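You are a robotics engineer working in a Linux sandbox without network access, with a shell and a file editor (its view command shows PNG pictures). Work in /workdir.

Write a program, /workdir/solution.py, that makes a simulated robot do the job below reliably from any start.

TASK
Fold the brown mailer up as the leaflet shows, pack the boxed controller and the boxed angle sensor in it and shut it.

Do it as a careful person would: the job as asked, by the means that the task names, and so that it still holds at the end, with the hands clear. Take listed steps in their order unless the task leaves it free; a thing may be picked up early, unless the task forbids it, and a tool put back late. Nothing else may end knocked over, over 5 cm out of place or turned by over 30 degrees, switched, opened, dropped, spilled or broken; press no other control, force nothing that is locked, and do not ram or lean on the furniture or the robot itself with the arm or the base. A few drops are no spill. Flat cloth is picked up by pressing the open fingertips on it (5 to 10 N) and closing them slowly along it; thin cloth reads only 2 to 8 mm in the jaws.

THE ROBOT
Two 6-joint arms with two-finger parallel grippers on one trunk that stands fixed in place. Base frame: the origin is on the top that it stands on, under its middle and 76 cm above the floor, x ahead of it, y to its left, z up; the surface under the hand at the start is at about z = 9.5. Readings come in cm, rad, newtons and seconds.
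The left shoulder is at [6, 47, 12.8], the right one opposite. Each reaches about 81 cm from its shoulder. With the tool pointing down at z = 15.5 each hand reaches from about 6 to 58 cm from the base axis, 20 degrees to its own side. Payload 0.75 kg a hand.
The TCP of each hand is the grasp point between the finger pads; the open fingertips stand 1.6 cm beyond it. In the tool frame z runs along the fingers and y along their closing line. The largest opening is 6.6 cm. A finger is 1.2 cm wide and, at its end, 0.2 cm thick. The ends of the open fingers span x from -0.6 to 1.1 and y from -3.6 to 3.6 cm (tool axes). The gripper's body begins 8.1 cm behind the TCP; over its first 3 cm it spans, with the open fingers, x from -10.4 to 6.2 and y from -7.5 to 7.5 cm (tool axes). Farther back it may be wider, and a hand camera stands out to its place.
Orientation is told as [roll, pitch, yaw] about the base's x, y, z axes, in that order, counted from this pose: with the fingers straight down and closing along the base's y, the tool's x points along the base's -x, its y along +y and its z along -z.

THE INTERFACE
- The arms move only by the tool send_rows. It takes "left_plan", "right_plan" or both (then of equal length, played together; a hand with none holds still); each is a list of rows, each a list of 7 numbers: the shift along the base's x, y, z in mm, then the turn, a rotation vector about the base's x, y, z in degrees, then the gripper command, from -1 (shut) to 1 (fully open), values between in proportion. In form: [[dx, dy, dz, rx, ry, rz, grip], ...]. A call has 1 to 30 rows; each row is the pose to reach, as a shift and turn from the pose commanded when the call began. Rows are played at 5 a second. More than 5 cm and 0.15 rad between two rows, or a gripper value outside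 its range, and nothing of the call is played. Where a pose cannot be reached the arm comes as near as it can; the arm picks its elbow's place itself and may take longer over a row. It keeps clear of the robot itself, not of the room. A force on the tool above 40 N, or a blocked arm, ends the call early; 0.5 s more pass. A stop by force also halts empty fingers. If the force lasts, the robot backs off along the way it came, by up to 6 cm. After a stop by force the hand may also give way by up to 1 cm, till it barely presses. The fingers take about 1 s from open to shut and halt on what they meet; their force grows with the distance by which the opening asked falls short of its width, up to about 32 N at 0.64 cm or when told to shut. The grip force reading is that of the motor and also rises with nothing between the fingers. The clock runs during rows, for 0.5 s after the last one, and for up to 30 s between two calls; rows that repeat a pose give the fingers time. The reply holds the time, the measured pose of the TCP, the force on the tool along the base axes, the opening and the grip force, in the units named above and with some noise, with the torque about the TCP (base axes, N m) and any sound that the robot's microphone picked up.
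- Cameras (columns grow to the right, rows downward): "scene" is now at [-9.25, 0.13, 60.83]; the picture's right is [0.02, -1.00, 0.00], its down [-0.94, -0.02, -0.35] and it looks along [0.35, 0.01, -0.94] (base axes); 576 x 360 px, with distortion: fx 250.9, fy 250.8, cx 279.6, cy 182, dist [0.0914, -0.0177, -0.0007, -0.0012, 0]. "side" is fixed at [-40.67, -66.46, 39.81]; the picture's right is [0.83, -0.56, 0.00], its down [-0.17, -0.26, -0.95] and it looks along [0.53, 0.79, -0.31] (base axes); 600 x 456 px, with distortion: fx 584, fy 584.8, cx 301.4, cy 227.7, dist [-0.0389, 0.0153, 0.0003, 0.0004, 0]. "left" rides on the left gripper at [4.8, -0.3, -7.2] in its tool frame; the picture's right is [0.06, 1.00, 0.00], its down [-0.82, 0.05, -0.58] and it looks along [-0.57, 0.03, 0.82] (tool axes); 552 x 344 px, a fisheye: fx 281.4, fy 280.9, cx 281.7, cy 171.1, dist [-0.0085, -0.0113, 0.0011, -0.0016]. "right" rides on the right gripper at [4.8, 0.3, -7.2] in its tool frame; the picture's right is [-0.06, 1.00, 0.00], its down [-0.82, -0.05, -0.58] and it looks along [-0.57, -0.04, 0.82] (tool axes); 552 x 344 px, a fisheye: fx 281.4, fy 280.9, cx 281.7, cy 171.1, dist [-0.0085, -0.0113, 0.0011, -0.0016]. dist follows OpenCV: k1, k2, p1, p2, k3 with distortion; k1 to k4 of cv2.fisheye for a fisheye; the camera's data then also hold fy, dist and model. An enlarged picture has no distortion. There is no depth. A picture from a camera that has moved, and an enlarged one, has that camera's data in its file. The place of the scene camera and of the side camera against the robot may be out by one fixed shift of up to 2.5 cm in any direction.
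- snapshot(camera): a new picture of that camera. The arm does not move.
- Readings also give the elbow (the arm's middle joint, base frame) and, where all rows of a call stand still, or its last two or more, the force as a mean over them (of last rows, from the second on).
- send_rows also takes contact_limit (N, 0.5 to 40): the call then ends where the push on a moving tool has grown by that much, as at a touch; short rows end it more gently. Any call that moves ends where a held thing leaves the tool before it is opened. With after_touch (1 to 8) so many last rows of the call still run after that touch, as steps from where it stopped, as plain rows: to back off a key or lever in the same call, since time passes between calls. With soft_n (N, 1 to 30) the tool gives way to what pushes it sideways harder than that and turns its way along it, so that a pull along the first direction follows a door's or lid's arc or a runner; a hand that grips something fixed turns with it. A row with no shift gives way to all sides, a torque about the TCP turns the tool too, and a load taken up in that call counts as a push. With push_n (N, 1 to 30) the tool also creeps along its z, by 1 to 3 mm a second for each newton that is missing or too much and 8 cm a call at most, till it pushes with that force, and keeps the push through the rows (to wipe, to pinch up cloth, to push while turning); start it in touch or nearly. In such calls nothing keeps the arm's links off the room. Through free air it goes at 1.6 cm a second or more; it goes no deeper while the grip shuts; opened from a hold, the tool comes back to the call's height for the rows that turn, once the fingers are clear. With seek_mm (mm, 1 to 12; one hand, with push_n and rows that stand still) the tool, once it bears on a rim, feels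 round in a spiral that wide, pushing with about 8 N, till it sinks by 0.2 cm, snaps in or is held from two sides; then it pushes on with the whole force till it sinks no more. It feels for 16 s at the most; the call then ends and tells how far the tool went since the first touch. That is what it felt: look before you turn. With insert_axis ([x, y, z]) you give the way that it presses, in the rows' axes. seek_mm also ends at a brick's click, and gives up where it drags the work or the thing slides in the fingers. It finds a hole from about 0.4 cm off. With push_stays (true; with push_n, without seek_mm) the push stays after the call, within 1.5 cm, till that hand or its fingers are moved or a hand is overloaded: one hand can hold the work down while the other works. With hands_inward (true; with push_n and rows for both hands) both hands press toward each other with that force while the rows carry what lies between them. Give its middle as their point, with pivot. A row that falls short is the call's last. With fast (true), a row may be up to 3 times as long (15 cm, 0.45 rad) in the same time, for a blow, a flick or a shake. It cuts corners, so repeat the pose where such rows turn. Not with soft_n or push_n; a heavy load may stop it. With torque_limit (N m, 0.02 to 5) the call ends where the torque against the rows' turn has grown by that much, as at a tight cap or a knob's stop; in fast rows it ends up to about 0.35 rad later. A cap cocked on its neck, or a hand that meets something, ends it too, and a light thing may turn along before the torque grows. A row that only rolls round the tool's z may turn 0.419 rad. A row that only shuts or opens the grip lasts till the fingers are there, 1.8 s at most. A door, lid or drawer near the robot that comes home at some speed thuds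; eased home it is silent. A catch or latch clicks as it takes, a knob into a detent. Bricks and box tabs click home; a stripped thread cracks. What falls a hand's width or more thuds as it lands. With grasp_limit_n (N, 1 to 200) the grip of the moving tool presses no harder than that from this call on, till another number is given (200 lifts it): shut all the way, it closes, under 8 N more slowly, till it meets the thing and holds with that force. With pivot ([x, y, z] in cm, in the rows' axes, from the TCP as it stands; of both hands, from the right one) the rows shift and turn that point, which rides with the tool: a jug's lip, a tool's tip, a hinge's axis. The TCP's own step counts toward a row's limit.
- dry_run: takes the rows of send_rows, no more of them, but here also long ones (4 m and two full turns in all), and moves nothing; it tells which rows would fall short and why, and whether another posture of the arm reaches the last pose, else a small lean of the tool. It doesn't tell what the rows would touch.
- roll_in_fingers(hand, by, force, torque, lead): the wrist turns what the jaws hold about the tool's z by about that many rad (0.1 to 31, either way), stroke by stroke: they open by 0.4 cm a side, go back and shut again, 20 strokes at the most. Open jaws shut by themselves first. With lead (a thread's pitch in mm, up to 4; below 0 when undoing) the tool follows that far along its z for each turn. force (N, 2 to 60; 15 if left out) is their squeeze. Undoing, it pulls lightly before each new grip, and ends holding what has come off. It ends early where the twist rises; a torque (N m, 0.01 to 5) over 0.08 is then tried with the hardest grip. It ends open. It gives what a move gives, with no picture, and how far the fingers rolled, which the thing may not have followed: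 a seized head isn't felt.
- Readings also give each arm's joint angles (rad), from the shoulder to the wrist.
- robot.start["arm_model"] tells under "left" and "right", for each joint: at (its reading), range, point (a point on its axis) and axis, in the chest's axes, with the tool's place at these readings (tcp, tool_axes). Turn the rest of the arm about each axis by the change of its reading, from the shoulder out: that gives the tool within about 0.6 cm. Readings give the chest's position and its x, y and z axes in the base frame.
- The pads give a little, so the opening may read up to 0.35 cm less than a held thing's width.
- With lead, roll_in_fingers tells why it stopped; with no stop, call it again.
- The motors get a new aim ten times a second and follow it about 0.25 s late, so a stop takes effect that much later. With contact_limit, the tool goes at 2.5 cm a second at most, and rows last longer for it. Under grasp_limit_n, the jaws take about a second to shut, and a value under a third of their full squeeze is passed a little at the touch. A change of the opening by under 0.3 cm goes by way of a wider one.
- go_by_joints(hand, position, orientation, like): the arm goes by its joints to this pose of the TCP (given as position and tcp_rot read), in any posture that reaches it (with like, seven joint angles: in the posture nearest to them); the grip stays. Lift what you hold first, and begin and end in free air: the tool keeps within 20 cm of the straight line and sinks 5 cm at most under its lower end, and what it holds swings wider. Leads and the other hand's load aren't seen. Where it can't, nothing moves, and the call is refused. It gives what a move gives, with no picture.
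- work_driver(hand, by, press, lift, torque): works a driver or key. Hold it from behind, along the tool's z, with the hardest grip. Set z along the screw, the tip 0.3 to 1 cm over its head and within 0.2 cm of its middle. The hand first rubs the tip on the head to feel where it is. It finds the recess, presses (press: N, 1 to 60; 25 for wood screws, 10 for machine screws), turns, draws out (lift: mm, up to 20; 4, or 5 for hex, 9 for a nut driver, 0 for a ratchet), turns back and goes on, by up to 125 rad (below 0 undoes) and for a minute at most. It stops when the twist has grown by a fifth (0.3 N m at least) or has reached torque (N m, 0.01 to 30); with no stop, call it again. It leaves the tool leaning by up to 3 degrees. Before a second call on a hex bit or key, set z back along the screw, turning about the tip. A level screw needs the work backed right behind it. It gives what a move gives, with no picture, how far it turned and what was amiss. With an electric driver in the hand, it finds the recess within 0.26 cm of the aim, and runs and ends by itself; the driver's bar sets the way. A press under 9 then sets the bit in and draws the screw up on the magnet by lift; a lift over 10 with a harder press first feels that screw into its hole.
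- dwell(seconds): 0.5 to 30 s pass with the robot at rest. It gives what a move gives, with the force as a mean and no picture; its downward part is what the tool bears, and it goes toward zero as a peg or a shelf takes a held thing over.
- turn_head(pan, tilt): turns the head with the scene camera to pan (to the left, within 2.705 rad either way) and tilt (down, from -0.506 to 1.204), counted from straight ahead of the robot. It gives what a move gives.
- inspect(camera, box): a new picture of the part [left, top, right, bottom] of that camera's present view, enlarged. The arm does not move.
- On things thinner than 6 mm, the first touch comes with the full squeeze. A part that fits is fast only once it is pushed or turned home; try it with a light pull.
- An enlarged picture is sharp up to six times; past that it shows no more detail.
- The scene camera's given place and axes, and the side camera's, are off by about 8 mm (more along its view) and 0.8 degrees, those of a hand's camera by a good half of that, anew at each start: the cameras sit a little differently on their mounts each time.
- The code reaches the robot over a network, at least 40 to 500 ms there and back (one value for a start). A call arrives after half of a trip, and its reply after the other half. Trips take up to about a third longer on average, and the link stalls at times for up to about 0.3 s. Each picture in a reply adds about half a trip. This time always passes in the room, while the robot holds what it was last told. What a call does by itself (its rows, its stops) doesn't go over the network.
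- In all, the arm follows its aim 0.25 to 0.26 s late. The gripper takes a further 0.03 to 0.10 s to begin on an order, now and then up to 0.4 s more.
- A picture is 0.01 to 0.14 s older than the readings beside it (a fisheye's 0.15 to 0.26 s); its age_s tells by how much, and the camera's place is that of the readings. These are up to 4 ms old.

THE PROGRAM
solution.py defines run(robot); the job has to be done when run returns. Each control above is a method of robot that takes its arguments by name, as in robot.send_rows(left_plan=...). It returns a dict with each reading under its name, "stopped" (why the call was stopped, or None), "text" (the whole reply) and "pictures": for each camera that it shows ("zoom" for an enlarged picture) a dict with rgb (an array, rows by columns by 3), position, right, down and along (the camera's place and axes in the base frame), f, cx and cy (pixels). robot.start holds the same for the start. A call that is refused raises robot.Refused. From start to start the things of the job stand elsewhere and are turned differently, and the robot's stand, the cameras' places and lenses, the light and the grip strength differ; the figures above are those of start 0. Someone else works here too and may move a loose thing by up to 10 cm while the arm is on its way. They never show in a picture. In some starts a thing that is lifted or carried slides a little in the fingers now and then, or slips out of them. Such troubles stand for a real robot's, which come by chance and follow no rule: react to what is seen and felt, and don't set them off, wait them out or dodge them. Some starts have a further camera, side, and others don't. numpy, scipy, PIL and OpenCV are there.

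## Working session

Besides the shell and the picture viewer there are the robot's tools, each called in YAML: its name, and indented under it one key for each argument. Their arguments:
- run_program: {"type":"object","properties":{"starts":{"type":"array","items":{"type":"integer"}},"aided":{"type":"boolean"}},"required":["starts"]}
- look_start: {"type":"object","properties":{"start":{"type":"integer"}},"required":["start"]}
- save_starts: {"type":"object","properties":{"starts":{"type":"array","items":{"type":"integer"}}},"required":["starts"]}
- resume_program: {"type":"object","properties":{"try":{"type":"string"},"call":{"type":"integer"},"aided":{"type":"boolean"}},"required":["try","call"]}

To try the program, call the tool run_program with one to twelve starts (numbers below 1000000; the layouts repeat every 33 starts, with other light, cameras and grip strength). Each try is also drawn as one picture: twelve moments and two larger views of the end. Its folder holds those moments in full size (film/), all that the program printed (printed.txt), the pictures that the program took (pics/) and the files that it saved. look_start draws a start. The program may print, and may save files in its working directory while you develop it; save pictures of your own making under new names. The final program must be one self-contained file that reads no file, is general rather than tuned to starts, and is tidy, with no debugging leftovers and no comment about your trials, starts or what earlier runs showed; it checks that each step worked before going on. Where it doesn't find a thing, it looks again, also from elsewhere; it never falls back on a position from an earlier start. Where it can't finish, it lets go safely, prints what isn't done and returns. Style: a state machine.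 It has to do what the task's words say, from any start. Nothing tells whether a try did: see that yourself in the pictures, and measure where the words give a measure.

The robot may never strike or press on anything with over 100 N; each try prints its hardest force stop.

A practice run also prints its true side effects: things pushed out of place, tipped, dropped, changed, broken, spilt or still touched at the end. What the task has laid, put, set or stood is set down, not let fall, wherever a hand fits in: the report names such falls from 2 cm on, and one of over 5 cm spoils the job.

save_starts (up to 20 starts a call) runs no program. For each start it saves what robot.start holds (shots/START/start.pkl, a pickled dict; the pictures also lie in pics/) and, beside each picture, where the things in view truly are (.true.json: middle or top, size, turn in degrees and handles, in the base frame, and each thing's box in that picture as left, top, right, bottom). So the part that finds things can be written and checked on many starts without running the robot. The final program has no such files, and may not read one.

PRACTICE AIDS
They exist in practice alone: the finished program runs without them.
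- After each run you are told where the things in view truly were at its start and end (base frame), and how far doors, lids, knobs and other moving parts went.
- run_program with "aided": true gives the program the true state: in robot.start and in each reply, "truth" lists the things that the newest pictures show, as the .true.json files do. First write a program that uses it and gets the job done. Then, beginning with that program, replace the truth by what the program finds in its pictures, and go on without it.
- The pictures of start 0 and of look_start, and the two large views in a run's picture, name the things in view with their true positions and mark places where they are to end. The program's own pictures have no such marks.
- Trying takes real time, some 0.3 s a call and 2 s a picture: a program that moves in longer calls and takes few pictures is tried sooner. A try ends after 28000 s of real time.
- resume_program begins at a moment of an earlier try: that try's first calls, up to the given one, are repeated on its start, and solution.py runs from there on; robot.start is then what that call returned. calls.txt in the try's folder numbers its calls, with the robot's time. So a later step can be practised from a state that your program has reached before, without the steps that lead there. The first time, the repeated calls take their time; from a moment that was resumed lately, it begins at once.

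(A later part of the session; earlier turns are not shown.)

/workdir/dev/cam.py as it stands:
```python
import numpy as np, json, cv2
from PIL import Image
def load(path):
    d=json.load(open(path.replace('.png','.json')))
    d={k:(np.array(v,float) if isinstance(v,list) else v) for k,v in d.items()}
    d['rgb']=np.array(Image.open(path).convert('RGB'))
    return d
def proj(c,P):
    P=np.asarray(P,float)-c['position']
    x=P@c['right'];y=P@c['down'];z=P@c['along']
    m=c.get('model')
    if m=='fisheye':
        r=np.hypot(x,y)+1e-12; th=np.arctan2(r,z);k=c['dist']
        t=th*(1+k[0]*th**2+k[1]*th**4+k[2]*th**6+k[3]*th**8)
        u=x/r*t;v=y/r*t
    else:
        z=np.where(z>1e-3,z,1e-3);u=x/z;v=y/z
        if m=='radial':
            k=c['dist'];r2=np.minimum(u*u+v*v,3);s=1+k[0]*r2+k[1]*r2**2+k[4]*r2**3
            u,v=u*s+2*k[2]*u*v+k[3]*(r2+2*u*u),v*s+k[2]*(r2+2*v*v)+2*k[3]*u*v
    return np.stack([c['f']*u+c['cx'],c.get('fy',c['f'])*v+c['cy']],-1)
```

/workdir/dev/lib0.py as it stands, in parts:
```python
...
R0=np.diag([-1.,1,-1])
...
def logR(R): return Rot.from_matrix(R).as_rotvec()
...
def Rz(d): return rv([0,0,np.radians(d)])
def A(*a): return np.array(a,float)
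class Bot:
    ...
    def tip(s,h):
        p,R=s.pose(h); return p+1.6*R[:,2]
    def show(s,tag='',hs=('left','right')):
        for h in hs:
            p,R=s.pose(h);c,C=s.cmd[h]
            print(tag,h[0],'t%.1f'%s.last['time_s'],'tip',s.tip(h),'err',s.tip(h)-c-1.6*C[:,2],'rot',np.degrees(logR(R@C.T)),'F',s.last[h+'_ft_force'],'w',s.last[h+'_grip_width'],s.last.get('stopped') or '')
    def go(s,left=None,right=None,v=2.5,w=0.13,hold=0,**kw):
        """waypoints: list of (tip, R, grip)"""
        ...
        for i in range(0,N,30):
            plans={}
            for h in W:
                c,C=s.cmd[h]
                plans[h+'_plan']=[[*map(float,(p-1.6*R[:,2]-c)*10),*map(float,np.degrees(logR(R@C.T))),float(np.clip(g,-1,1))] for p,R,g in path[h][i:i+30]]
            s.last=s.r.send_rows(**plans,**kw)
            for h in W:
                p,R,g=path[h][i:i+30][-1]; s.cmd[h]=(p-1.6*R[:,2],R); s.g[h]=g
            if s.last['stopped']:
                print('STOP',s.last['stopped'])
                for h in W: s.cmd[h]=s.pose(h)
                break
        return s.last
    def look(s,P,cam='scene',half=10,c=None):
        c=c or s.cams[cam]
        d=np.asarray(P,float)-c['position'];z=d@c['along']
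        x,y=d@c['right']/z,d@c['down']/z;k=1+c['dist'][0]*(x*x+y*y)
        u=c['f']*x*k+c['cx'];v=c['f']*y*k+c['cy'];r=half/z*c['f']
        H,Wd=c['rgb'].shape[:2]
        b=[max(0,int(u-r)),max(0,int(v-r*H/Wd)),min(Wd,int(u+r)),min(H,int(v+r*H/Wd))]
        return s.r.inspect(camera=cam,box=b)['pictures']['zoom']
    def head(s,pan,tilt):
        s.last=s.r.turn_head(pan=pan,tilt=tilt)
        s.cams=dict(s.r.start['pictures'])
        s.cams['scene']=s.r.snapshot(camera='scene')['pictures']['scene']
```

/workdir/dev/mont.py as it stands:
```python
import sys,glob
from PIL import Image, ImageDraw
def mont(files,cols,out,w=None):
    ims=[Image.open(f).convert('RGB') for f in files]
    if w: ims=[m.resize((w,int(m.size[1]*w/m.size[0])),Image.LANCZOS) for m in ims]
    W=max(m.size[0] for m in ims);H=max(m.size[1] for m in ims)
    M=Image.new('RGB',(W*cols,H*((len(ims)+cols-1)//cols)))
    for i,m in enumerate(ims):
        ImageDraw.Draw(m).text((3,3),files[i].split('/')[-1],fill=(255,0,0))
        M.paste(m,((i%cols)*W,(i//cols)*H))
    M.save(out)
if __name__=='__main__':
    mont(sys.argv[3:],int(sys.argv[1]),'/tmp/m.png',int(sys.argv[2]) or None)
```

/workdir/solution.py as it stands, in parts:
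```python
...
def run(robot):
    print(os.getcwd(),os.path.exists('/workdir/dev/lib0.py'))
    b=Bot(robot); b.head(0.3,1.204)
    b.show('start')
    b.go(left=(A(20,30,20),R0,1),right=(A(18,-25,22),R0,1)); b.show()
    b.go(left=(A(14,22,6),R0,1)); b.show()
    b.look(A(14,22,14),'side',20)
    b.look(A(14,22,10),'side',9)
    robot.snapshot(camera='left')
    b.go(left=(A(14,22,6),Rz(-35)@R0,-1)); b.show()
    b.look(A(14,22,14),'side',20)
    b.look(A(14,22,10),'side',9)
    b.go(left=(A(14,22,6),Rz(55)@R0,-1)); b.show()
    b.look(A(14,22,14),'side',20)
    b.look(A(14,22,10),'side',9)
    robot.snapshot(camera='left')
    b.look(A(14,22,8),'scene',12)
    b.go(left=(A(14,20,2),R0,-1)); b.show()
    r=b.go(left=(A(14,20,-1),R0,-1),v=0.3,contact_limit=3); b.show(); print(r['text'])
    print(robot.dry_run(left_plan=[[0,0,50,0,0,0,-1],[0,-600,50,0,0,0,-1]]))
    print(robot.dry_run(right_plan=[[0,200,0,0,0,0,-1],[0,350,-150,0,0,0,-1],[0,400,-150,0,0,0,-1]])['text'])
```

```bash
cd /workdir; cut -c1-250 runs/005_start21/printed.txt | head -60;  python3 dev/mont.py 3 0 $(ls runs/005_start21/pics/*.png | tail -9)
```

```text
/workdir/runs/005_start21 True
start l t1.4 tip [38.34 16.82 19.12] err [-0.    0.01  0.01] rot [0. 0. 0.] F [-1.4, 0.6, -1.6] w 6.62 
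start r t1.4 tip [ 31.37 -16.32  23.02] err [-0.01  0.02 -0.  ] rot [ 0.11  0.   -0.  ] F [-0.5, -0.7, 0.5] w 6.6 
 l t4.2 tip [20.33 29.62 20.45] err [ 0.33 -0.38  0.45] rot [ 0.   -0.23  0.11] F [2.9, -2.2, 1.3] w 6.62 
 r t4.2 tip [ 18.08 -24.79  22.28] err [0.08 0.21 0.28] rot [-0.23 -0.11 -0.  ] F [1.2, 3.0, 0.8] w 6.6 
 l t6.1 tip [14.31 22.18  7.07] err [0.31 0.18 1.07] rot [-0.69 -0.8   0.28] F [0.4, -1.0, 0.8] w 6.62 
 r t6.1 tip [ 18.05 -24.84  22.25] err [0.05 0.16 0.25] rot [-0.23 -0.11 -0.  ] F [0.6, 2.2, 1.9] w 6.6 
 l t8.0 tip [14.14 22.16  6.74] err [0.14 0.16 0.74] rot [-0.95 -0.46  0.62] F [-0.6, -1.3, 0.8] w 0.0 
 r t8.0 tip [ 18.03 -24.87  22.23] err [0.03 0.13 0.23] rot [-0.29 -0.   -0.  ] F [0.7, 2.9, 1.0] w 6.6 
 l t11.5 tip [13.92 22.39  6.63] err [-0.08  0.39  0.63] rot [ 0.72 -1.27 -0.12] F [-1.1, 1.6, -1.6] w 0.0 
 r t11.5 tip [ 18.   -24.91  22.22] err [0.   0.09 0.22] rot [-0.29 -0.   -0.  ] F [1.2, 2.9, 1.2] w 6.6 
 l t14.1 tip [14.06 20.21  2.95] err [0.06 0.21 0.95] rot [-0.28 -0.8   0.4 ] F [0.1, 1.3, 1.1] w 0.0 
 r t14.1 tip [ 18.   -24.96  22.22] err [0.   0.04 0.22] rot [-0.29 -0.   -0.  ] F [1.0, 1.2, 0.4] w 6.6 
STOP stopped in row 10 (left hand): the force on the tool changed by as much as was asked; the commanded pose now lies on the row's line, as far along as the tool got
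 l t16.9 tip [14.07 20.03  0.39] err [ 0. -0.  0.] rot [0. 0. 0.] F [0.0, -0.6, 1.5] w 0.0 stopped in row 10 (left hand): the force on the tool changed by as much as was asked; the commanded pose now lies on the row's line, as far along as the tool g
 r t16.9 tip [ 17.98 -24.98  22.22] err [-0.02  0.02  0.22] rot [-0.29 -0.   -0.  ] F [0.4, 1.9, 0.6] w 6.6 stopped in row 10 (left hand): the force on the tool changed by as much as was asked; the commanded pose now lies on the row's line, as far al
time_s: 16.9
left_position: [14.05, 20.05, 1.99]
left_tcp_rot: [-0.01, -0.014, 0.004]
left_ft_force: [0.0, -0.6, 1.5]
left_torque: [-0.14, -0.03, -0.02]
left_grip_width: 0.0
left_finger_force: 21.0
left_joint angles: [1.288, 0.009, 0.0, 2.328, -0.014, 0.791, 1.3]
left_elbow: [7.64, 40.95, 42.67]
right_position: [17.98, -24.97, 23.82]
right_tcp_rot: [-0.005, 0.0, 0.0]
right_ft_force: [0.4, 1.9, 0.6]
right_torque: [-0.02, -0.01, 0.01]
right_grip_width: 6.6
right_finger_force: 0.1
right_joint angles: [1.075, -0.354, 0.0, 1.899, -0.002, 1.602, 1.073]
right_elbow: [3.83, -51.22, 42.83]
left joints allow a turn about the tool's z of: [4.363, -1.745]
chest position: [0.01, 0.01, 12.81]
chest axes: [[1.0, 0.0, 0.0], [0.0, 1.0, 0.0], [0.0, 0.0, 1.0]]
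head pan, tilt: [0.3, 1.199]
stopped in row 10 (left hand): the force on the tool changed by as much as was asked; the commanded pose now lies on the row's line, as far along as the tool got
{'stopped': None, 'text': 'left hand would fall short: row 2 (row 2: the arm is stretched; short by 28.4 cm and 0.0 rad; no clear posture reaches the last pose from here)', 'left hand would fall short': 'row 2 (row 2: the arm is stretched; short by 2
right hand would fall short: row 2, 3 (row 2: the arm would meet the other arm; short by 0.4 cm and 0.0 rad; no clear posture reaches the last pose from here)
```

View /tmp/m.png

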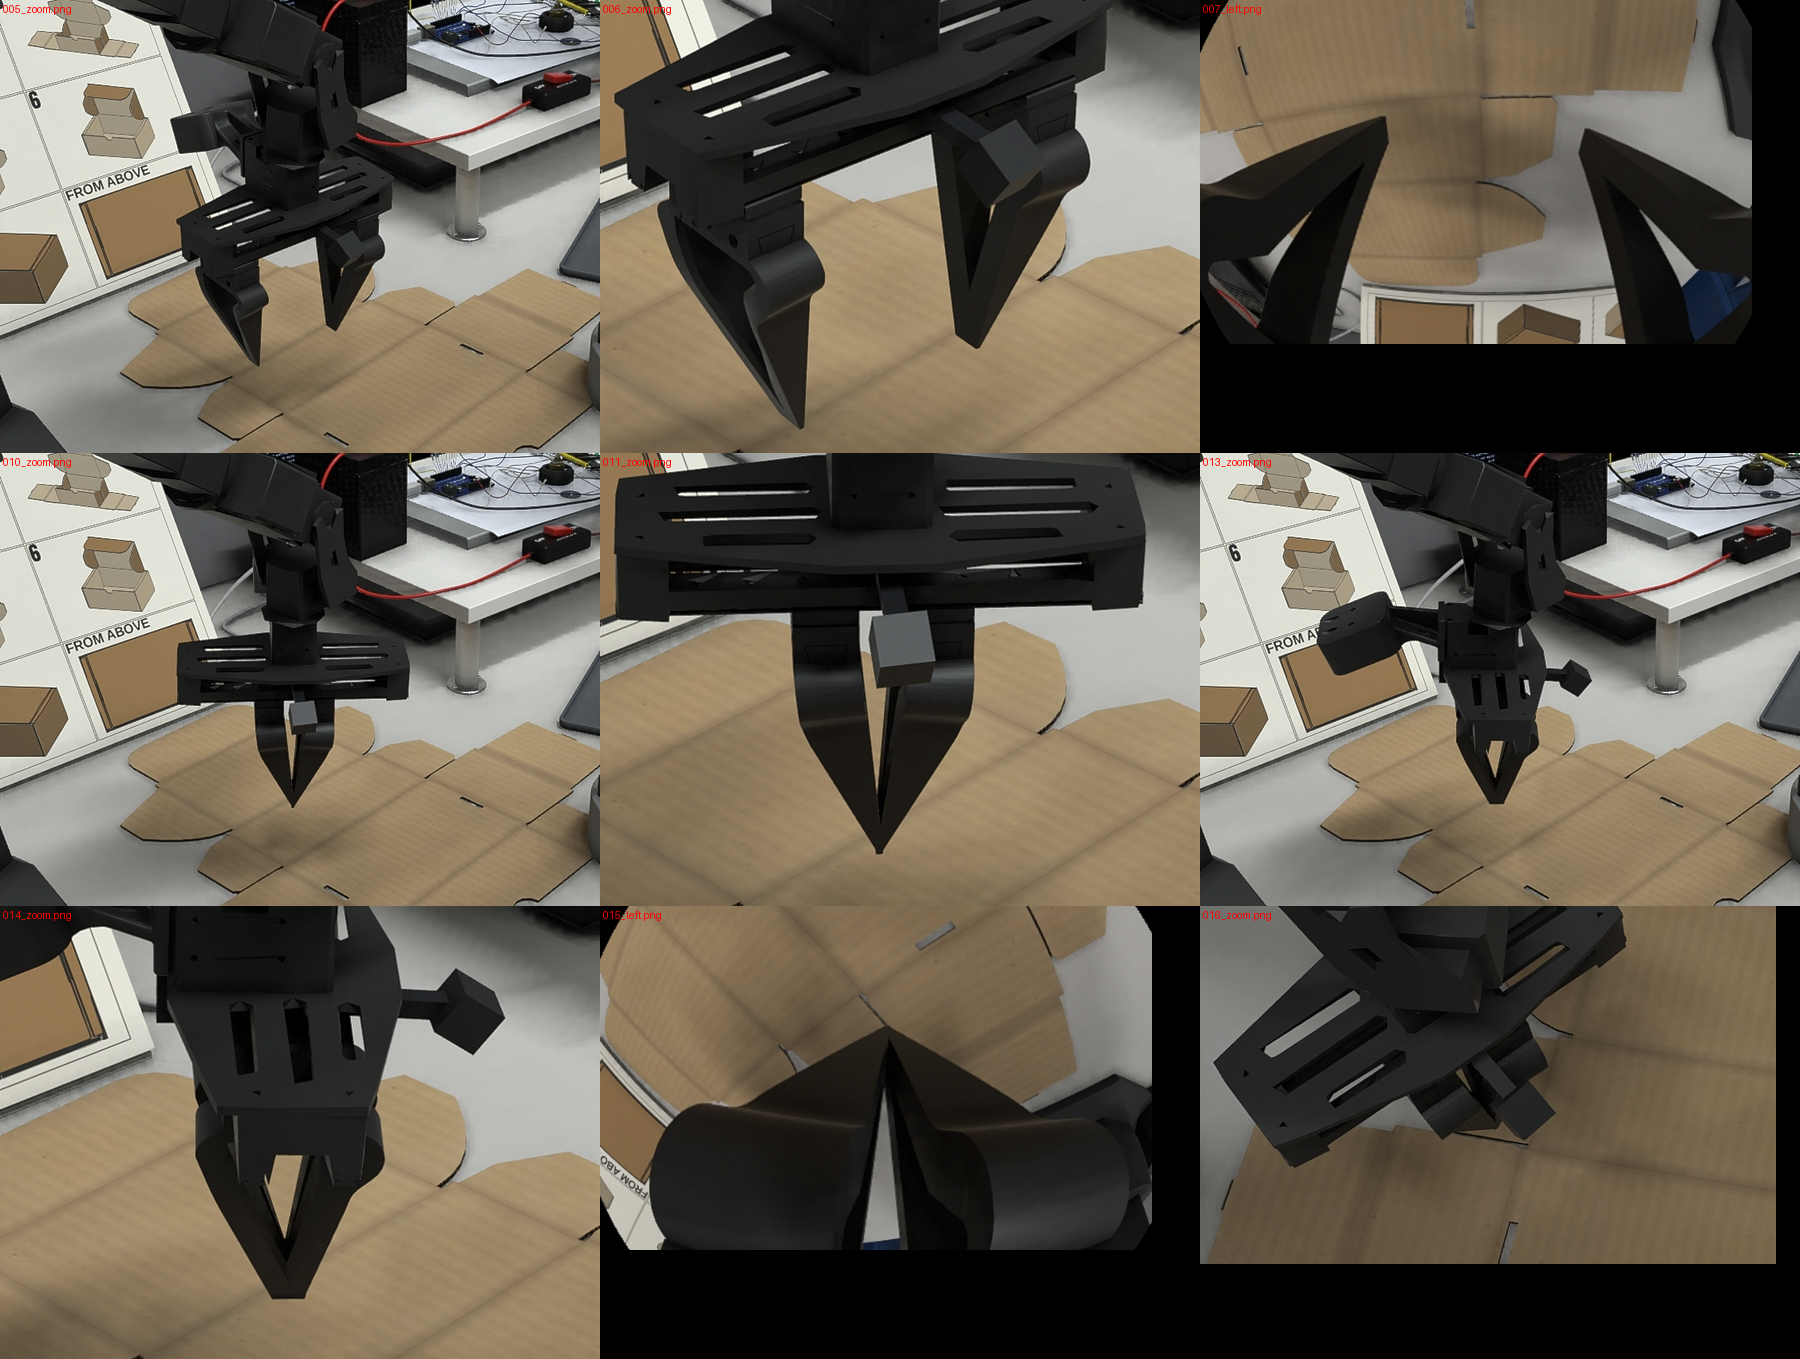

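```bash
cd /workdir; cat >> dev/lib0.py <<'EOF'
    def truth(s,P=None,cam='scene',half=16):
        c=s.cams[cam]
        d=np.asarray(P,float)-c['position'];z=d@c['along']
        x,y=d@c['right']/z,d@c['down']/z;k=1+c['dist'][0]*(x*x+y*y)
        u=c['f']*x*k+c['cx'];v=c['f']*y*k+c['cy'];r=half/z*c['f']
        H,Wd=c['rgb'].shape[:2]
        b=[max(0,int(u-r)),max(0,int(v-r*H/Wd)),min(Wd,int(u+r)),min(H,int(v+r*H/Wd))]
        r=s.r.inspect(camera=cam,box=b)
        o={}
        for t in r['truth']:
            if t['name']=='brown mailer': o['M']=(t['centre'],t['yaw'],t['tilt'])
            elif t['name'].startswith('brown mailer') and 'now' in t: o[t['name'][13:]]=t['now']
        print('  TRUTH',o); return o
def tool(d,tilt,roll=0):
    """fingers point down, leaning by tilt toward horizontal direction d; roll 0: closing line in that plane"""
    d=np.array([d[0],d[1],0.]);d/=np.linalg.norm(d);t=np.radians(tilt)
    z=d*np.sin(t)-A(0,0,np.cos(t)); y=d*np.cos(t)+A(0,0,np.sin(t))
    return np.stack([np.cross(y,z),y,z],1)@Rz(roll)
def settle(b,h,p,R,g=None,n=2):
    c=np.array(p,float)
    for i in range(n):
        b.go(**{h:(c,R,g)})
        c=c+(p-b.tip(h))*0.9
    b.go(**{h:(c,R,g)}); return c-p
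EOF
cat > dev/e.py <<'EOF'
def run(robot):
    b=Bot(robot); b.head(0.3,1.204)
    F=Rz(-84);o=A(12.3,13.7,0)
    M=lambda u,v,z:o+F@A(u,v,z)
    RH=tool(A(0.2,1,0),35,-90)
    RL=tool(F[:,0],45,180)
    b.go(left=(M(-14,-8,14),R0,-1),right=(A(16,-5,22),R0,-1))
    b.go(left=(M(-14,-8,8),RL,-1),right=(M(4,2,6),RH,-1)); b.show()
    b.go(right=(M(4,2,-1.5),RH,-1)); b.show('hold')
    b.go(left=(M(-14,-8,2),RL,-1)); b.show('above',['left'])
    b.go(left=(M(-14,-8,-1.0),RL,-1),v=0.6); b.show('down',['left'])
    b.truth(M(-12,-8,1),'side',8)
    b.go(left=(M(-11.3,-8,-0.8),RL,-1),v=0.4); b.show('in',['left'])
    b.truth(M(-12,-8,1),'side',8)
    b.go(left=(M(-11.0,-8,2),RL,-1),v=0.4); b.show('up',['left'])
    b.truth(M(-12,-8,1),'side',8)
    b.go(left=(M(-8.0,-8,3.5),RL,-1),v=0.6); b.show('90',['left'])
    b.truth(M(-10,-8,1),'side',8)
    b.go(left=(M(-14.0,-8,3.5),RL,-1)); b.show('rel',['left'])
    b.truth(M(-10,-8,1),'side',8)
EOF
cat dev/lib0.py dev/e.py > solution.py
```

```text
(no output)
```

run_program:
  starts: [21]
  aided: true

```text
start 21: the program ran to its end; ended at 18 s after 16 calls; force stops 0; side effects: mailer is still touched; picture: runs/006_start21/film.png
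truly, at the start (base frame, cm): brown mailer middle [12.3, 13.7, 0.1], turned -84.0 degrees; boxed controller middle [15.9, -24.1, 1.4], turned -155.0 degrees; brown mailer inside top [12.7, 13.8, 0.3], turned -84.0 degrees; boxed angle sensor middle [12.2, -16.2, 1.4], turned -155.0 degrees; red crocodile clip middle [40.9, -7.8, 20.3], turned -85.0 degrees; red motor switch middle [28.8, -21.0, 11.8], turned to 12.0 degrees (shut -12.0, open 12.0); black switch box middle [28.8, -21.0, 10.5], turned -90.0 degrees; black battery lead middle [40.1, -22.7, 13.5]; red battery lead middle [34.3, -5.0, 12.0]; lead battery middle [44.3, -8.1, 14.9], turned -85.0 degrees; loose-ended white wire middle [40.4, -27.4, 12.0]; thin red wire middle [42.2, -27.9, 11.8]; brown mailer tuck flap middle [35.5, 16.4, 0.1], turned to -0.0 degrees (shut 90.0, open 0.0); grey usb plug middle [47.6, -19.5, 11.7], turned 75.0 degrees; mailer leaflet middle [48.9, 30.8, 13.3], turned -89.0 degrees; blue controller board middle [46.9, -24.5, 14.4], turned 57.0 degrees
truly, at the end (base frame, cm): brown mailer middle [12.4, 14.3, 0.1], turned -84.0 degrees; boxed controller middle [15.9, -24.1, 1.4], turned -155.0 degrees; brown mailer inside top [12.7, 14.3, 0.3], turned -84.0 degrees; boxed angle sensor middle [12.2, -16.2, 1.4], turned -155.0 degrees; brown mailer right outer wall middle [13.6, 3.0, 0.1], turned to 0.0 degrees (shut 90.0, open 0.0); brown mailer right back ear middle [21.3, 5.2, 0.1], turned to 0.0 degrees (shut 90.0, open 0.0); brown mailer back wall middle [20.3, 15.2, 0.1], turned to 0.0 degrees (shut 90.0, open 0.0); brown mailer right wall top middle [14.0, -0.4, 0.1], turned to -0.0 degrees (shut 90.0, open 0.0); brown mailer right front ear middle [5.7, 3.4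, 0.1], turned to 0.0 degrees (shut 90.0, open 0.0); brown mailer front wall middle [4.4, 13.4, 0.1], turned to 0.1 degrees (shut 90.0, open 0.0); brown mailer right inner wall middle [14.4, -3.7, 0.1], turned to -0.0 degrees (shut 90.0, open 0.0); brown mailer left front ear middle [3.4, 23.4, 0.1], turned to -0.0 degrees (shut 90.0, open 0.0); brown mailer right lid wing middle [29.2, 6.6, 0.1], turned to 0.0 degrees (shut 90.0, open 0.0); brown mailer lid middle [28.1, 16.0, 0.1], turned to -0.0 degrees (shut 90.0, open 0.0); brown mailer left wall top middle [10.7, 28.9, 0.1], turned to -0.0 degrees (shut 90.0, open 0.0); brown mailer left outer wall middle [11.1, 25.5, 0.1], turned to 0.1 degrees (shut 90.0, open 0.0)
truly, parts that move: red motor switch turns from -12 (shut) to 12 (open) degrees: 12 at the start, 12 to 12 on the way, 12 at the end; brown mailer tuck flap turns from 90 (shut) to 0 (open) degrees: -0 at the start, -0 to -0 on the way, -0 at the end; brown mailer left front ear turns from 90 (shut) to 0 (open) degrees: -0 at the start, -0 to -0 on the way, -0 at the end; brown mailer left wall top turns from 90 (shut) to 0 (open) degrees: -0 at the start, -0 to -0 on the way, -0 at the end; brown mailer left outer wall turns from 90 (shut) to 0 (open) degrees: -0 at the start, -0 to 0.2 on the way, 0.1 at the end; brown mailer left inner wall turns from 90 (shut) to 0 (open) degrees: -0 at the start, -0 to -0 on the way, -0 at the end; brown mailer front wall turns from 90 (shut) to 0 (open) degrees: 0 at the start, 0 to 0.1 on the way, 0.1 at the end; brown mailer left back ear turns from 90 (shut) to 0 (open) degrees: 0 at the start, 0 to 0 on the way, 0 at the end
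0.4  0.49 0.43] F [0.1, 1.0, 1.4] w 0.03 
hold l t9.2 tip [ 2.91 26.83  8.79] err [0.03 0.05 0.79] rot [-0.13 -0.65  0.87] F [-2.0, -2.9, 0.2] w 0.01 
hold r t9.2 tip [14.62  9.99  0.3 ] err [-0.09  0.06  1.8 ] rot [2.15 0.47 0.79] F [-0.3, -2.5, 13.0] w 0.03 
above l t10.0 tip [ 2.95 26.83  8.42] err [0.07 0.05 6.42] rot [-0.76 -0.2   1.22] F [1.2, 1.3, 1.4] w 0.01 
down l t10.8 tip [ 2.95 26.84  8.33] err [0.07 0.06 9.33] rot [-0.76 -0.2   1.22] F [1.7, 1.1, 2.4] w 0.01 
  TRUTH {'M': ([12.3, 14.2, 0.1], -84.0, 0), 'right outer wall': 0.0, 'right back ear': 0.0, 'back wall': 0.0, 'right wall top': -0.0, 'right front ear': 0.0, 'front wall': 0.1, 'left front ear': 0.0, 'left wall top': -0.0, 'left outer wall': 0.1, 'left inner wall': -0.0, 'right inner wall': -0.0, 'right lid wing': 0.0}
in l t12.8 tip [ 3.4  24.42  8.04] err [0.24 0.32 8.84] rot [-0.2  -0.6   0.99] F [1.2, 3.5, 0.0] w 0.01 
  TRUTH {'M': ([12.3, 14.2, 0.1], -84.0, 0), 'right outer wall': 0.0, 'right back ear': 0.0, 'back wall': 0.0, 'left front ear': 0.0, 'right wall top': -0.0, 'right front ear': 0.0, 'front wall': 0.1, 'left outer wall': 0.1, 'left wall top': -0.0, 'right inner wall': -0.0, 'left inner wall': -0.0, 'right lid wing': 0.0}
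up l t15.1 tip [ 3.35 24.1  10.53] err [0.16 0.3  8.53] rot [ 0.44 -1.16  0.53] F [-0.1, -1.6, -3.1] w 0.01 
  TRUTH {'M': ([12.3, 14.3, 0.1], -84.0, 0), 'right outer wall': 0.0, 'right back ear': 0.0, 'back wall': 0.0, 'right wall top': -0.0, 'right front ear': 0.0, 'front wall': 0.1, 'left front ear': 0.0, 'right inner wall': -0.0, 'left outer wall': 0.1, 'left wall top': -0.0, 'left inner wall': -0.0, 'right lid wing': 0.0}
90 l t17.0 tip [ 3.6  21.37 12.17] err [0.1  0.55 8.67] rot [ 0.01 -0.92  0.93] F [0.3, 3.1, -1.1] w 0.01 
  TRUTH {'M': ([12.4, 14.3, 0.1], -84.0, 0), 'right outer wall': 0.0, 'right back ear': 0.0, 'back wall': 0.0, 'right wall top': -0.0, 'right front ear': 0.0, 'front wall': 0.1, 'right inner wall': -0.0, 'left front ear': -0.0, 'left outer wall': 0.1, 'right lid wing': 0.0, 'lid': -0.0, 'left wall top': -0.0}
rel l t18.3 tip [ 2.85 26.8  12.71] err [-0.03  0.02  9.21] rot [-0.15 -0.54  0.93] F [-1.0, -1.1, 0.9] w 0.01 
  TRUTH {'M': ([12.4, 14.3, 0.1], -84.0, 0), 'right outer wall': 0.0, 'right back ear': 0.0, 'back wall': 0.0, 'right wall top': -0.0, 'right front ear': 0.0, 'front wall': 0.1, 'right inner wall': -0.0, 'left front ear': -0.0, 'right lid wing': 0.0, 'lid': -0.0, 'left wall top': -0.0, 'left outer wall': 0.1}
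```

```bash
cd /workdir; python3 - <<'EOF'
import sys,pickle,json,glob; sys.path.insert(0,'dev')
from cam import *
L=[]
for s in range(33):
    o={}
    for f in glob.glob(f'shots/{s}/pics/*.true.json'):
        for t in json.load(open(f))['things']: o[t['name']]=t
    t=o.get('mailer leaflet'); d=pickle.load(open(f'shots/{s}/start.pkl','rb'))
    print(s,t and (t['centre'],t['yaw'],t['size'] if s<3 else ''),d['left_position'],d['right_position'],[n for n in o if 'tray' in n or 'mat' in n])
S=7
def ortho(s):
    c=pickle.load(open(f'shots/{s}/start.pkl','rb'))['pictures']['scene']
    Y,X=np.meshgrid(np.arange(55*S,-40*S,-1)/S,np.arange(55*S,-15*S,-1)/S)
    q=proj(c,np.stack([X,Y,0*X],-1)).astype(np.float32)
    im=cv2.remap(c['rgb'],q[...,0],q[...,1],cv2.INTER_CUBIC)
    for x in range(-10,55,10):
        for y in range(-30,55,10): cv2.circle(im,((55-y)*S,(55-x)*S),2,(255,0,0) if x and y else (0,255,0),-1)
    cv2.putText(im,str(s),(5,20),0,0.7,(255,255,0),2)
    return im
ims=[ortho(s) for s in (4,12,17,19,20,24,21,23,13)]
Image.fromarray(np.vstack([np.hstack(ims[i*3:i*3+3]) for i in range(3)])).save('/tmp/m.png')
EOF
```

```text
0 None [32.23, 14.66, 26.09] [32.29, -14.45, 20.76] []
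1 None [31.88, 15.49, 24.27] [33.64, -11.01, 20.63] []
2 ([50.3, 31.8, 13.3], -89.0, [42.0, 19.3, 26.5]) [41.48, 43.34, 25.64] [28.97, 1.23, 20.52] []
3 ([48.2, 32.0, 13.3], -84.0, '') [37.76, 18.04, 20.69] [34.21, -9.1, 20.64] []
4 None [31.72, 15.83, 26.09] [33.41, -11.67, 23.7] []
5 None [31.15, 34.83, 23.65] [29.91, -46.99, 20.55] []
6 ([48.7, 32.6, 13.3], -86.0, '') [40.34, 34.69, 22.96] [34.85, -6.44, 20.6] []
7 ([50.5, 32.7, 13.3], -89.0, '') [36.72, 33.52, 27.42] [29.01, -0.46, 20.48] []
8 None [33.95, 10.09, 20.66] [36.23, -20.9, 20.8] []
9 ([50.1, 33.6, 13.3], -88.0, '') [41.03, 33.99, 23.99] [28.97, -0.53, 20.51] []
10 None [33.92, 10.35, 25.39] [35.09, -22.74, 24.91] []
11 ([51.4, 42.0, 13.3], -93.0, '') [34.9, 47.41, 23.27] [39.6, -47.04, 20.44] []
12 None [31.53, 35.54, 25.39] [29.18, -41.2, 20.51] []
13 None [31.03, 37.01, 24.68] [29.16, -41.18, 20.48] []
14 ([48.5, 32.4, 13.3], -95.0, '') [41.86, 37.37, 23.39] [35.25, -3.36, 20.5] []
15 ([43.8, 37.8, 13.3], -96.0, '') [32.88, 44.13, 30.7] [28.97, 1.16, 20.47] []
16 None [30.33, 28.88, 33.53] [28.96, -0.4, 20.52] []
17 None [31.05, 43.88, 24.92] [39.59, -46.93, 20.47] []
18 None [30.64, 28.46, 32.23] [28.98, 1.28, 20.49] []
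19 None [34.01, 43.27, 33.22] [29.18, -41.17, 20.58] []
20 None [32.42, 39.34, 29.5] [39.58, -46.99, 20.41] []
21 ([48.9, 30.8, 13.3], -89.0, '') [38.35, 16.8, 20.71] [31.39, -16.33, 24.62] []
22 ([48.0, 31.5, 13.3], -85.0, '') [38.6, 16.19, 20.63] [27.67, -8.79, 25.62] []
23 None [30.75, 28.42, 31.48] [29.0, 1.03, 20.5] []
24 ([48.4, 43.1, 13.3], -92.0, '') [37.63, 44.69, 26.55] [29.05, 1.19, 20.82] []
25 None [27.21, 36.14, 31.46] [39.58, -46.94, 20.44] []
26 None [28.25, 43.81, 32.72] [29.02, 0.34, 20.46] []
27 None [32.74, 47.61, 26.74] [29.92, -46.98, 20.51] []
28 None [30.88, 17.44, 25.4] [34.21, -9.01, 20.65] []
29 ([49.4, 31.2, 13.3], -92.0, '') [30.52, 18.03, 25.59] [28.9, -2.43, 25.73] []
30 None [28.89, 20.51, 28.13] [28.95, -1.14, 20.59] []
31 ([49.6, 30.9, 13.3], -86.0, '') [37.68, 39.91, 27.88] [29.01, 0.98, 20.58] []
32 None [33.35, 37.44, 30.5] [39.62, -46.95, 20.48] []
```

View /tmp/m.png

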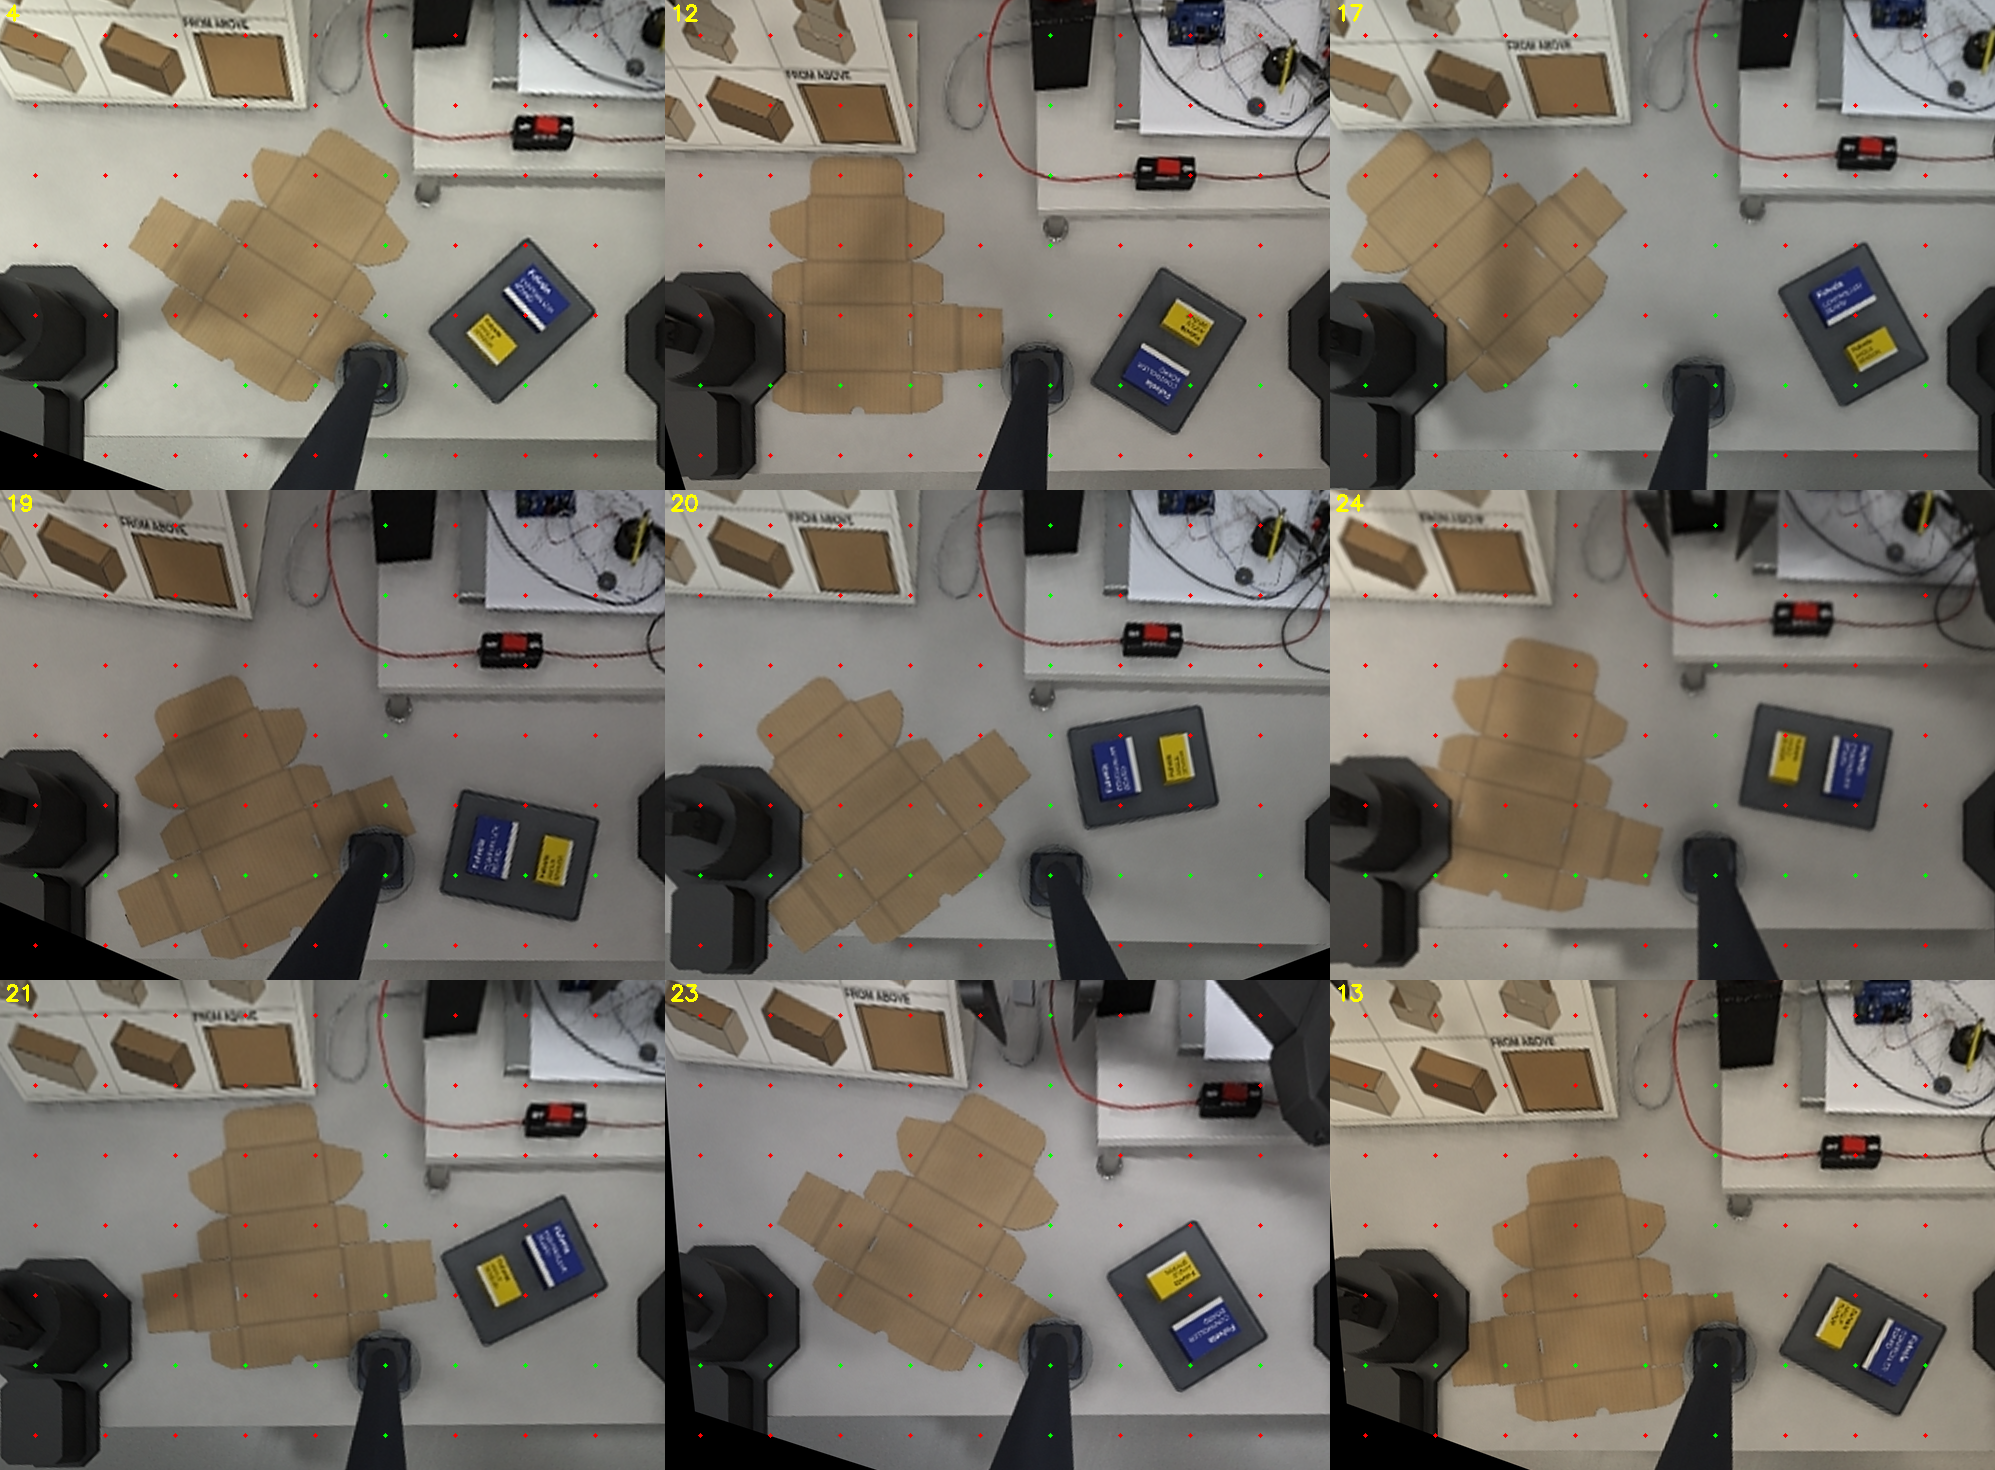

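```bash
cd /workdir; cat > dev/kin.py <<'EOF'
SH={'left':A(6,47,12.8),'right':A(6,-47,12.8)}
SG={'left':-1.,'right':1.}
def rz(a): c,s=np.cos(a),np.sin(a); return np.array([[c,-s,0],[s,c,0],[0,0,1]])
def ry(a): c,s=np.cos(a),np.sin(a); return np.array([[c,0,s],[0,1,0],[-s,0,c]])
def rx(a): c,s=np.cos(a),np.sin(a); return np.array([[1,0,0],[0,c,-s],[0,s,c]])
TW=np.array([[0,0,1.],[0,1,0],[-1,0,0]])
def fk(h,q,full=False):
    s=SG[h];R=rz(s*q[0])@ry(q[1]);e=SH[h]+R@A(6,0,30)
    R=R@ry(q[2]-np.pi/2);w=e+R@A(30,0,0)
    R=R@rx(s*q[3])@ry(q[4])@rx(s*q[5]);p=w+R@A(20,0,0)
    return (p,R@TW,e,w) if full else (p,R@TW)
def ik(h,p,R,ref=None):
    s=SG[h];d=p-20*R[:,2]-SH[h];az=np.arctan2(d[1],d[0]);r=np.hypot(d[0],d[1]);D=np.hypot(r,d[2]);L=np.hypot(6,30)
    c=(L*L+900-D*D)/(60*L)
    if abs(c)>1: return None
    el=np.arctan2(d[2],r)+np.arccos((L*L+D*D-900)/(2*L*D))
    q1=np.arctan2(30,6)-el;q2=np.pi-np.arccos(c)+np.arctan2(6,30)
    W=(rz(az)@ry(q1+q2-np.pi/2)).T@R@TW.T
    b=np.arccos(np.clip(W[0,0],-1,1));a=np.arctan2(W[1,0],-W[2,0]);g=np.arctan2(W[0,1],W[0,2])
    wr=lambda x:(x+np.pi)%(2*np.pi)-np.pi
    S=[A(s*az,q1,q2,s*a,b,s*g),A(s*az,q1,q2,wr(s*a+np.pi),-b,wr(s*g+np.pi))]
    if ref is None: return S[0]
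    return min(S,key=lambda q:np.abs(q-ref).sum())
def jq(r,h): return np.delete(np.array(r[h+'_joint angles']),2)
EOF
cat dev/lib0.py dev/kin.py > dev/L.py
python3 - <<'EOF'
import sys,json,glob; sys.path.insert(0,'dev')
from L import *
for s in range(33):
    d=pickle.load(open(f'shots/{s}/start.pkl','rb'))
    o={t['name']:t for t in json.load(open(f'shots/{s}/pics/000_scene.true.json'))['things']}
    t=o.get('black switch box')
    print(s,t and (t['centre'],t['yaw']),end='; ')
for s in (0,5,11):
    d=pickle.load(open(f'shots/{s}/start.pkl','rb'))
    for h in SH:
        q=jq(d,h);p,R=fk(h,q);Rm=Rot.from_euler('xyz',d[h+'_tcp_rot']).as_matrix()@R0
        print(p-d[h+'_position'],np.degrees(logR(R@Rm.T)),ik(h,A(*d[h+'_position']),Rm)-q)
F=Rz(-77);o=A(9.7,19.6,0);M=lambda u,v,z:o+F@A(u,v,z)
for roll in (0,180):
  R=tool(-F[:,0],55,roll);print(ik('right',M(22,0,4),R))
EOF
sed -i "s/print('STOP',s.last\['stopped'\])/print('STOP',s.last['stopped'][:90])/; s/,s.last.get('stopped') or '')/)/" dev/lib0.py
python3 - <<'EOF'
s=open('/workdir/dev/lib0.py').read()
s=s.replace("""            if s.last['stopped']:
""","""            ex=[l for l in s.last['text'].split('\\n') if not l.startswith(('left_','right_','time_s','chest','head','left joints','right joints','stopped'))]
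            if ex: print('TEXT',ex)
            if s.last['stopped']:
""")
s=s.replace("print('  TRUTH',o); return o","print('  TRUTH',{k:v for k,v in o.items() if k=='M' or abs(v)>0.6}); return o")
open('/workdir/dev/lib0.py','w').write(s)
EOF
```

```text
0 ([28.8, -21.0, 10.5], -90.0); 1 ([28.8, -21.0, 10.5], -90.0); 2 ([28.8, -21.0, 10.5], -90.0); 3 ([28.8, -21.0, 10.5], -90.0); 4 ([28.8, -21.0, 10.5], -90.0); 5 None; 6 ([28.8, -21.0, 10.5], -90.0); 7 ([28.8, -21.0, 10.5], -90.0); 8 ([28.8, -21.0, 10.5], -90.0); 9 ([28.8, -21.0, 10.5], -90.0); 10 None; 11 None; 12 None; 13 None; 14 ([28.8, -21.0, 10.5], -90.0); 15 ([23.8, -16.0, 10.5], -90.0); 16 ([28.8, -21.0, 10.5], -90.0); 17 None; 18 ([28.8, -21.0, 10.5], -90.0); 19 None; 20 None; 21 ([28.8, -21.0, 10.5], -90.0); 22 ([28.8, -21.0, 10.5], -90.0); 23 ([28.8, -21.0, 10.5], -90.0); 24 ([28.8, -11.0, 10.5], -90.0); 25 None; 26 ([28.8, -21.0, 10.5], -90.0); 27 None; 28 ([28.8, -21.0, 10.5], -90.0); 29 ([28.8, -21.0, 10.5], -90.0); 30 ([28.8, -21.0, 10.5], -90.0); 31 ([28.8, -21.0, 10.5], -90.0); 32 None; [ 0.05 -0.03 -0.07] [-0.04  0.08  0.15] [ 0. -0.  0. -0.  0. -0.]
[ 0.04  0.02 -0.01] [ 0.01 -0.05 -0.  ] [ 0. -0.  0.  0.  0.  0.]
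[ 0.02  0.01 -0.02] [0.06 0.08 0.06] [ 0. -0.  0.  0. -0. -0.]
[-0.01 -0.01 -0.03] [-0.    0.14  0.  ] [ 0. -0.  0.  0. -0.  0.]
[ 0.02 -0.    0.02] [-0.06  0.08 -0.11] [ 0. -0.  0. -0. -0.  0.]
[ 0.01  0.07 -0.1 ] [0.   0.25 0.12] [-0. -0.  0. -0. -0.  0.]
[ 1.17  0.29  2.23  1.98  0.55 -0.86]
[1.17 0.29 2.23 1.98 0.55 2.28]
```

```bash
cd /workdir; cat > dev/e.py <<'EOF'
def run(robot):
    b=Bot(robot); b.head(0.3,1.204)
    F=Rz(-81);o=A(10.2,20.3,0)
    M=lambda u,v,z:o+F@A(u,v,z)
    RH=R0
    RR=tool(-F[:,0],50,0)
    f=3.3*RR[:,1]
    b.go(left=(M(-4,0,14),R0,-1),right=(A(16,-5,22),R0,1))
    b.go(left=(M(-4,0,3),RH,-1),right=(M(23,0,6)+f,RR,1)); b.show()
    b.go(left=(M(-4,0,-1.5),RH,-1)); b.show('hold')
    b.go(right=(M(22.5,0,-1.0)+f,RR,1),v=1); b.show('down',['right'])
    b.truth(M(20,0,1),'side',8)
    b.go(right=(M(20,0,-1.0)+f,RR,1),v=0.4); b.show('in')
    b.truth(M(20,0,1),'side',8)
    b.go(right=(M(19.5,0,1.5)+f,RR,1),v=0.4); b.show('up')
    b.truth(M(18,0,1),'side',10)
    b.go(right=(M(18,0,4)+f,RR,1),v=0.6); b.show('up2')
    b.truth(M(16,0,2),'side',12)
    b.go(right=(M(14,0,5)+f,RR,1),v=0.6); b.show('90')
    b.truth(M(16,0,2),'side',12)
    b.go(right=(M(23,0,5)+f,RR,1)); b.show('rel',['right'])
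    b.truth(M(16,0,2),'side',12)
EOF
cat dev/lib0.py dev/kin.py dev/e.py > solution.py
```

```text
(no output)
```

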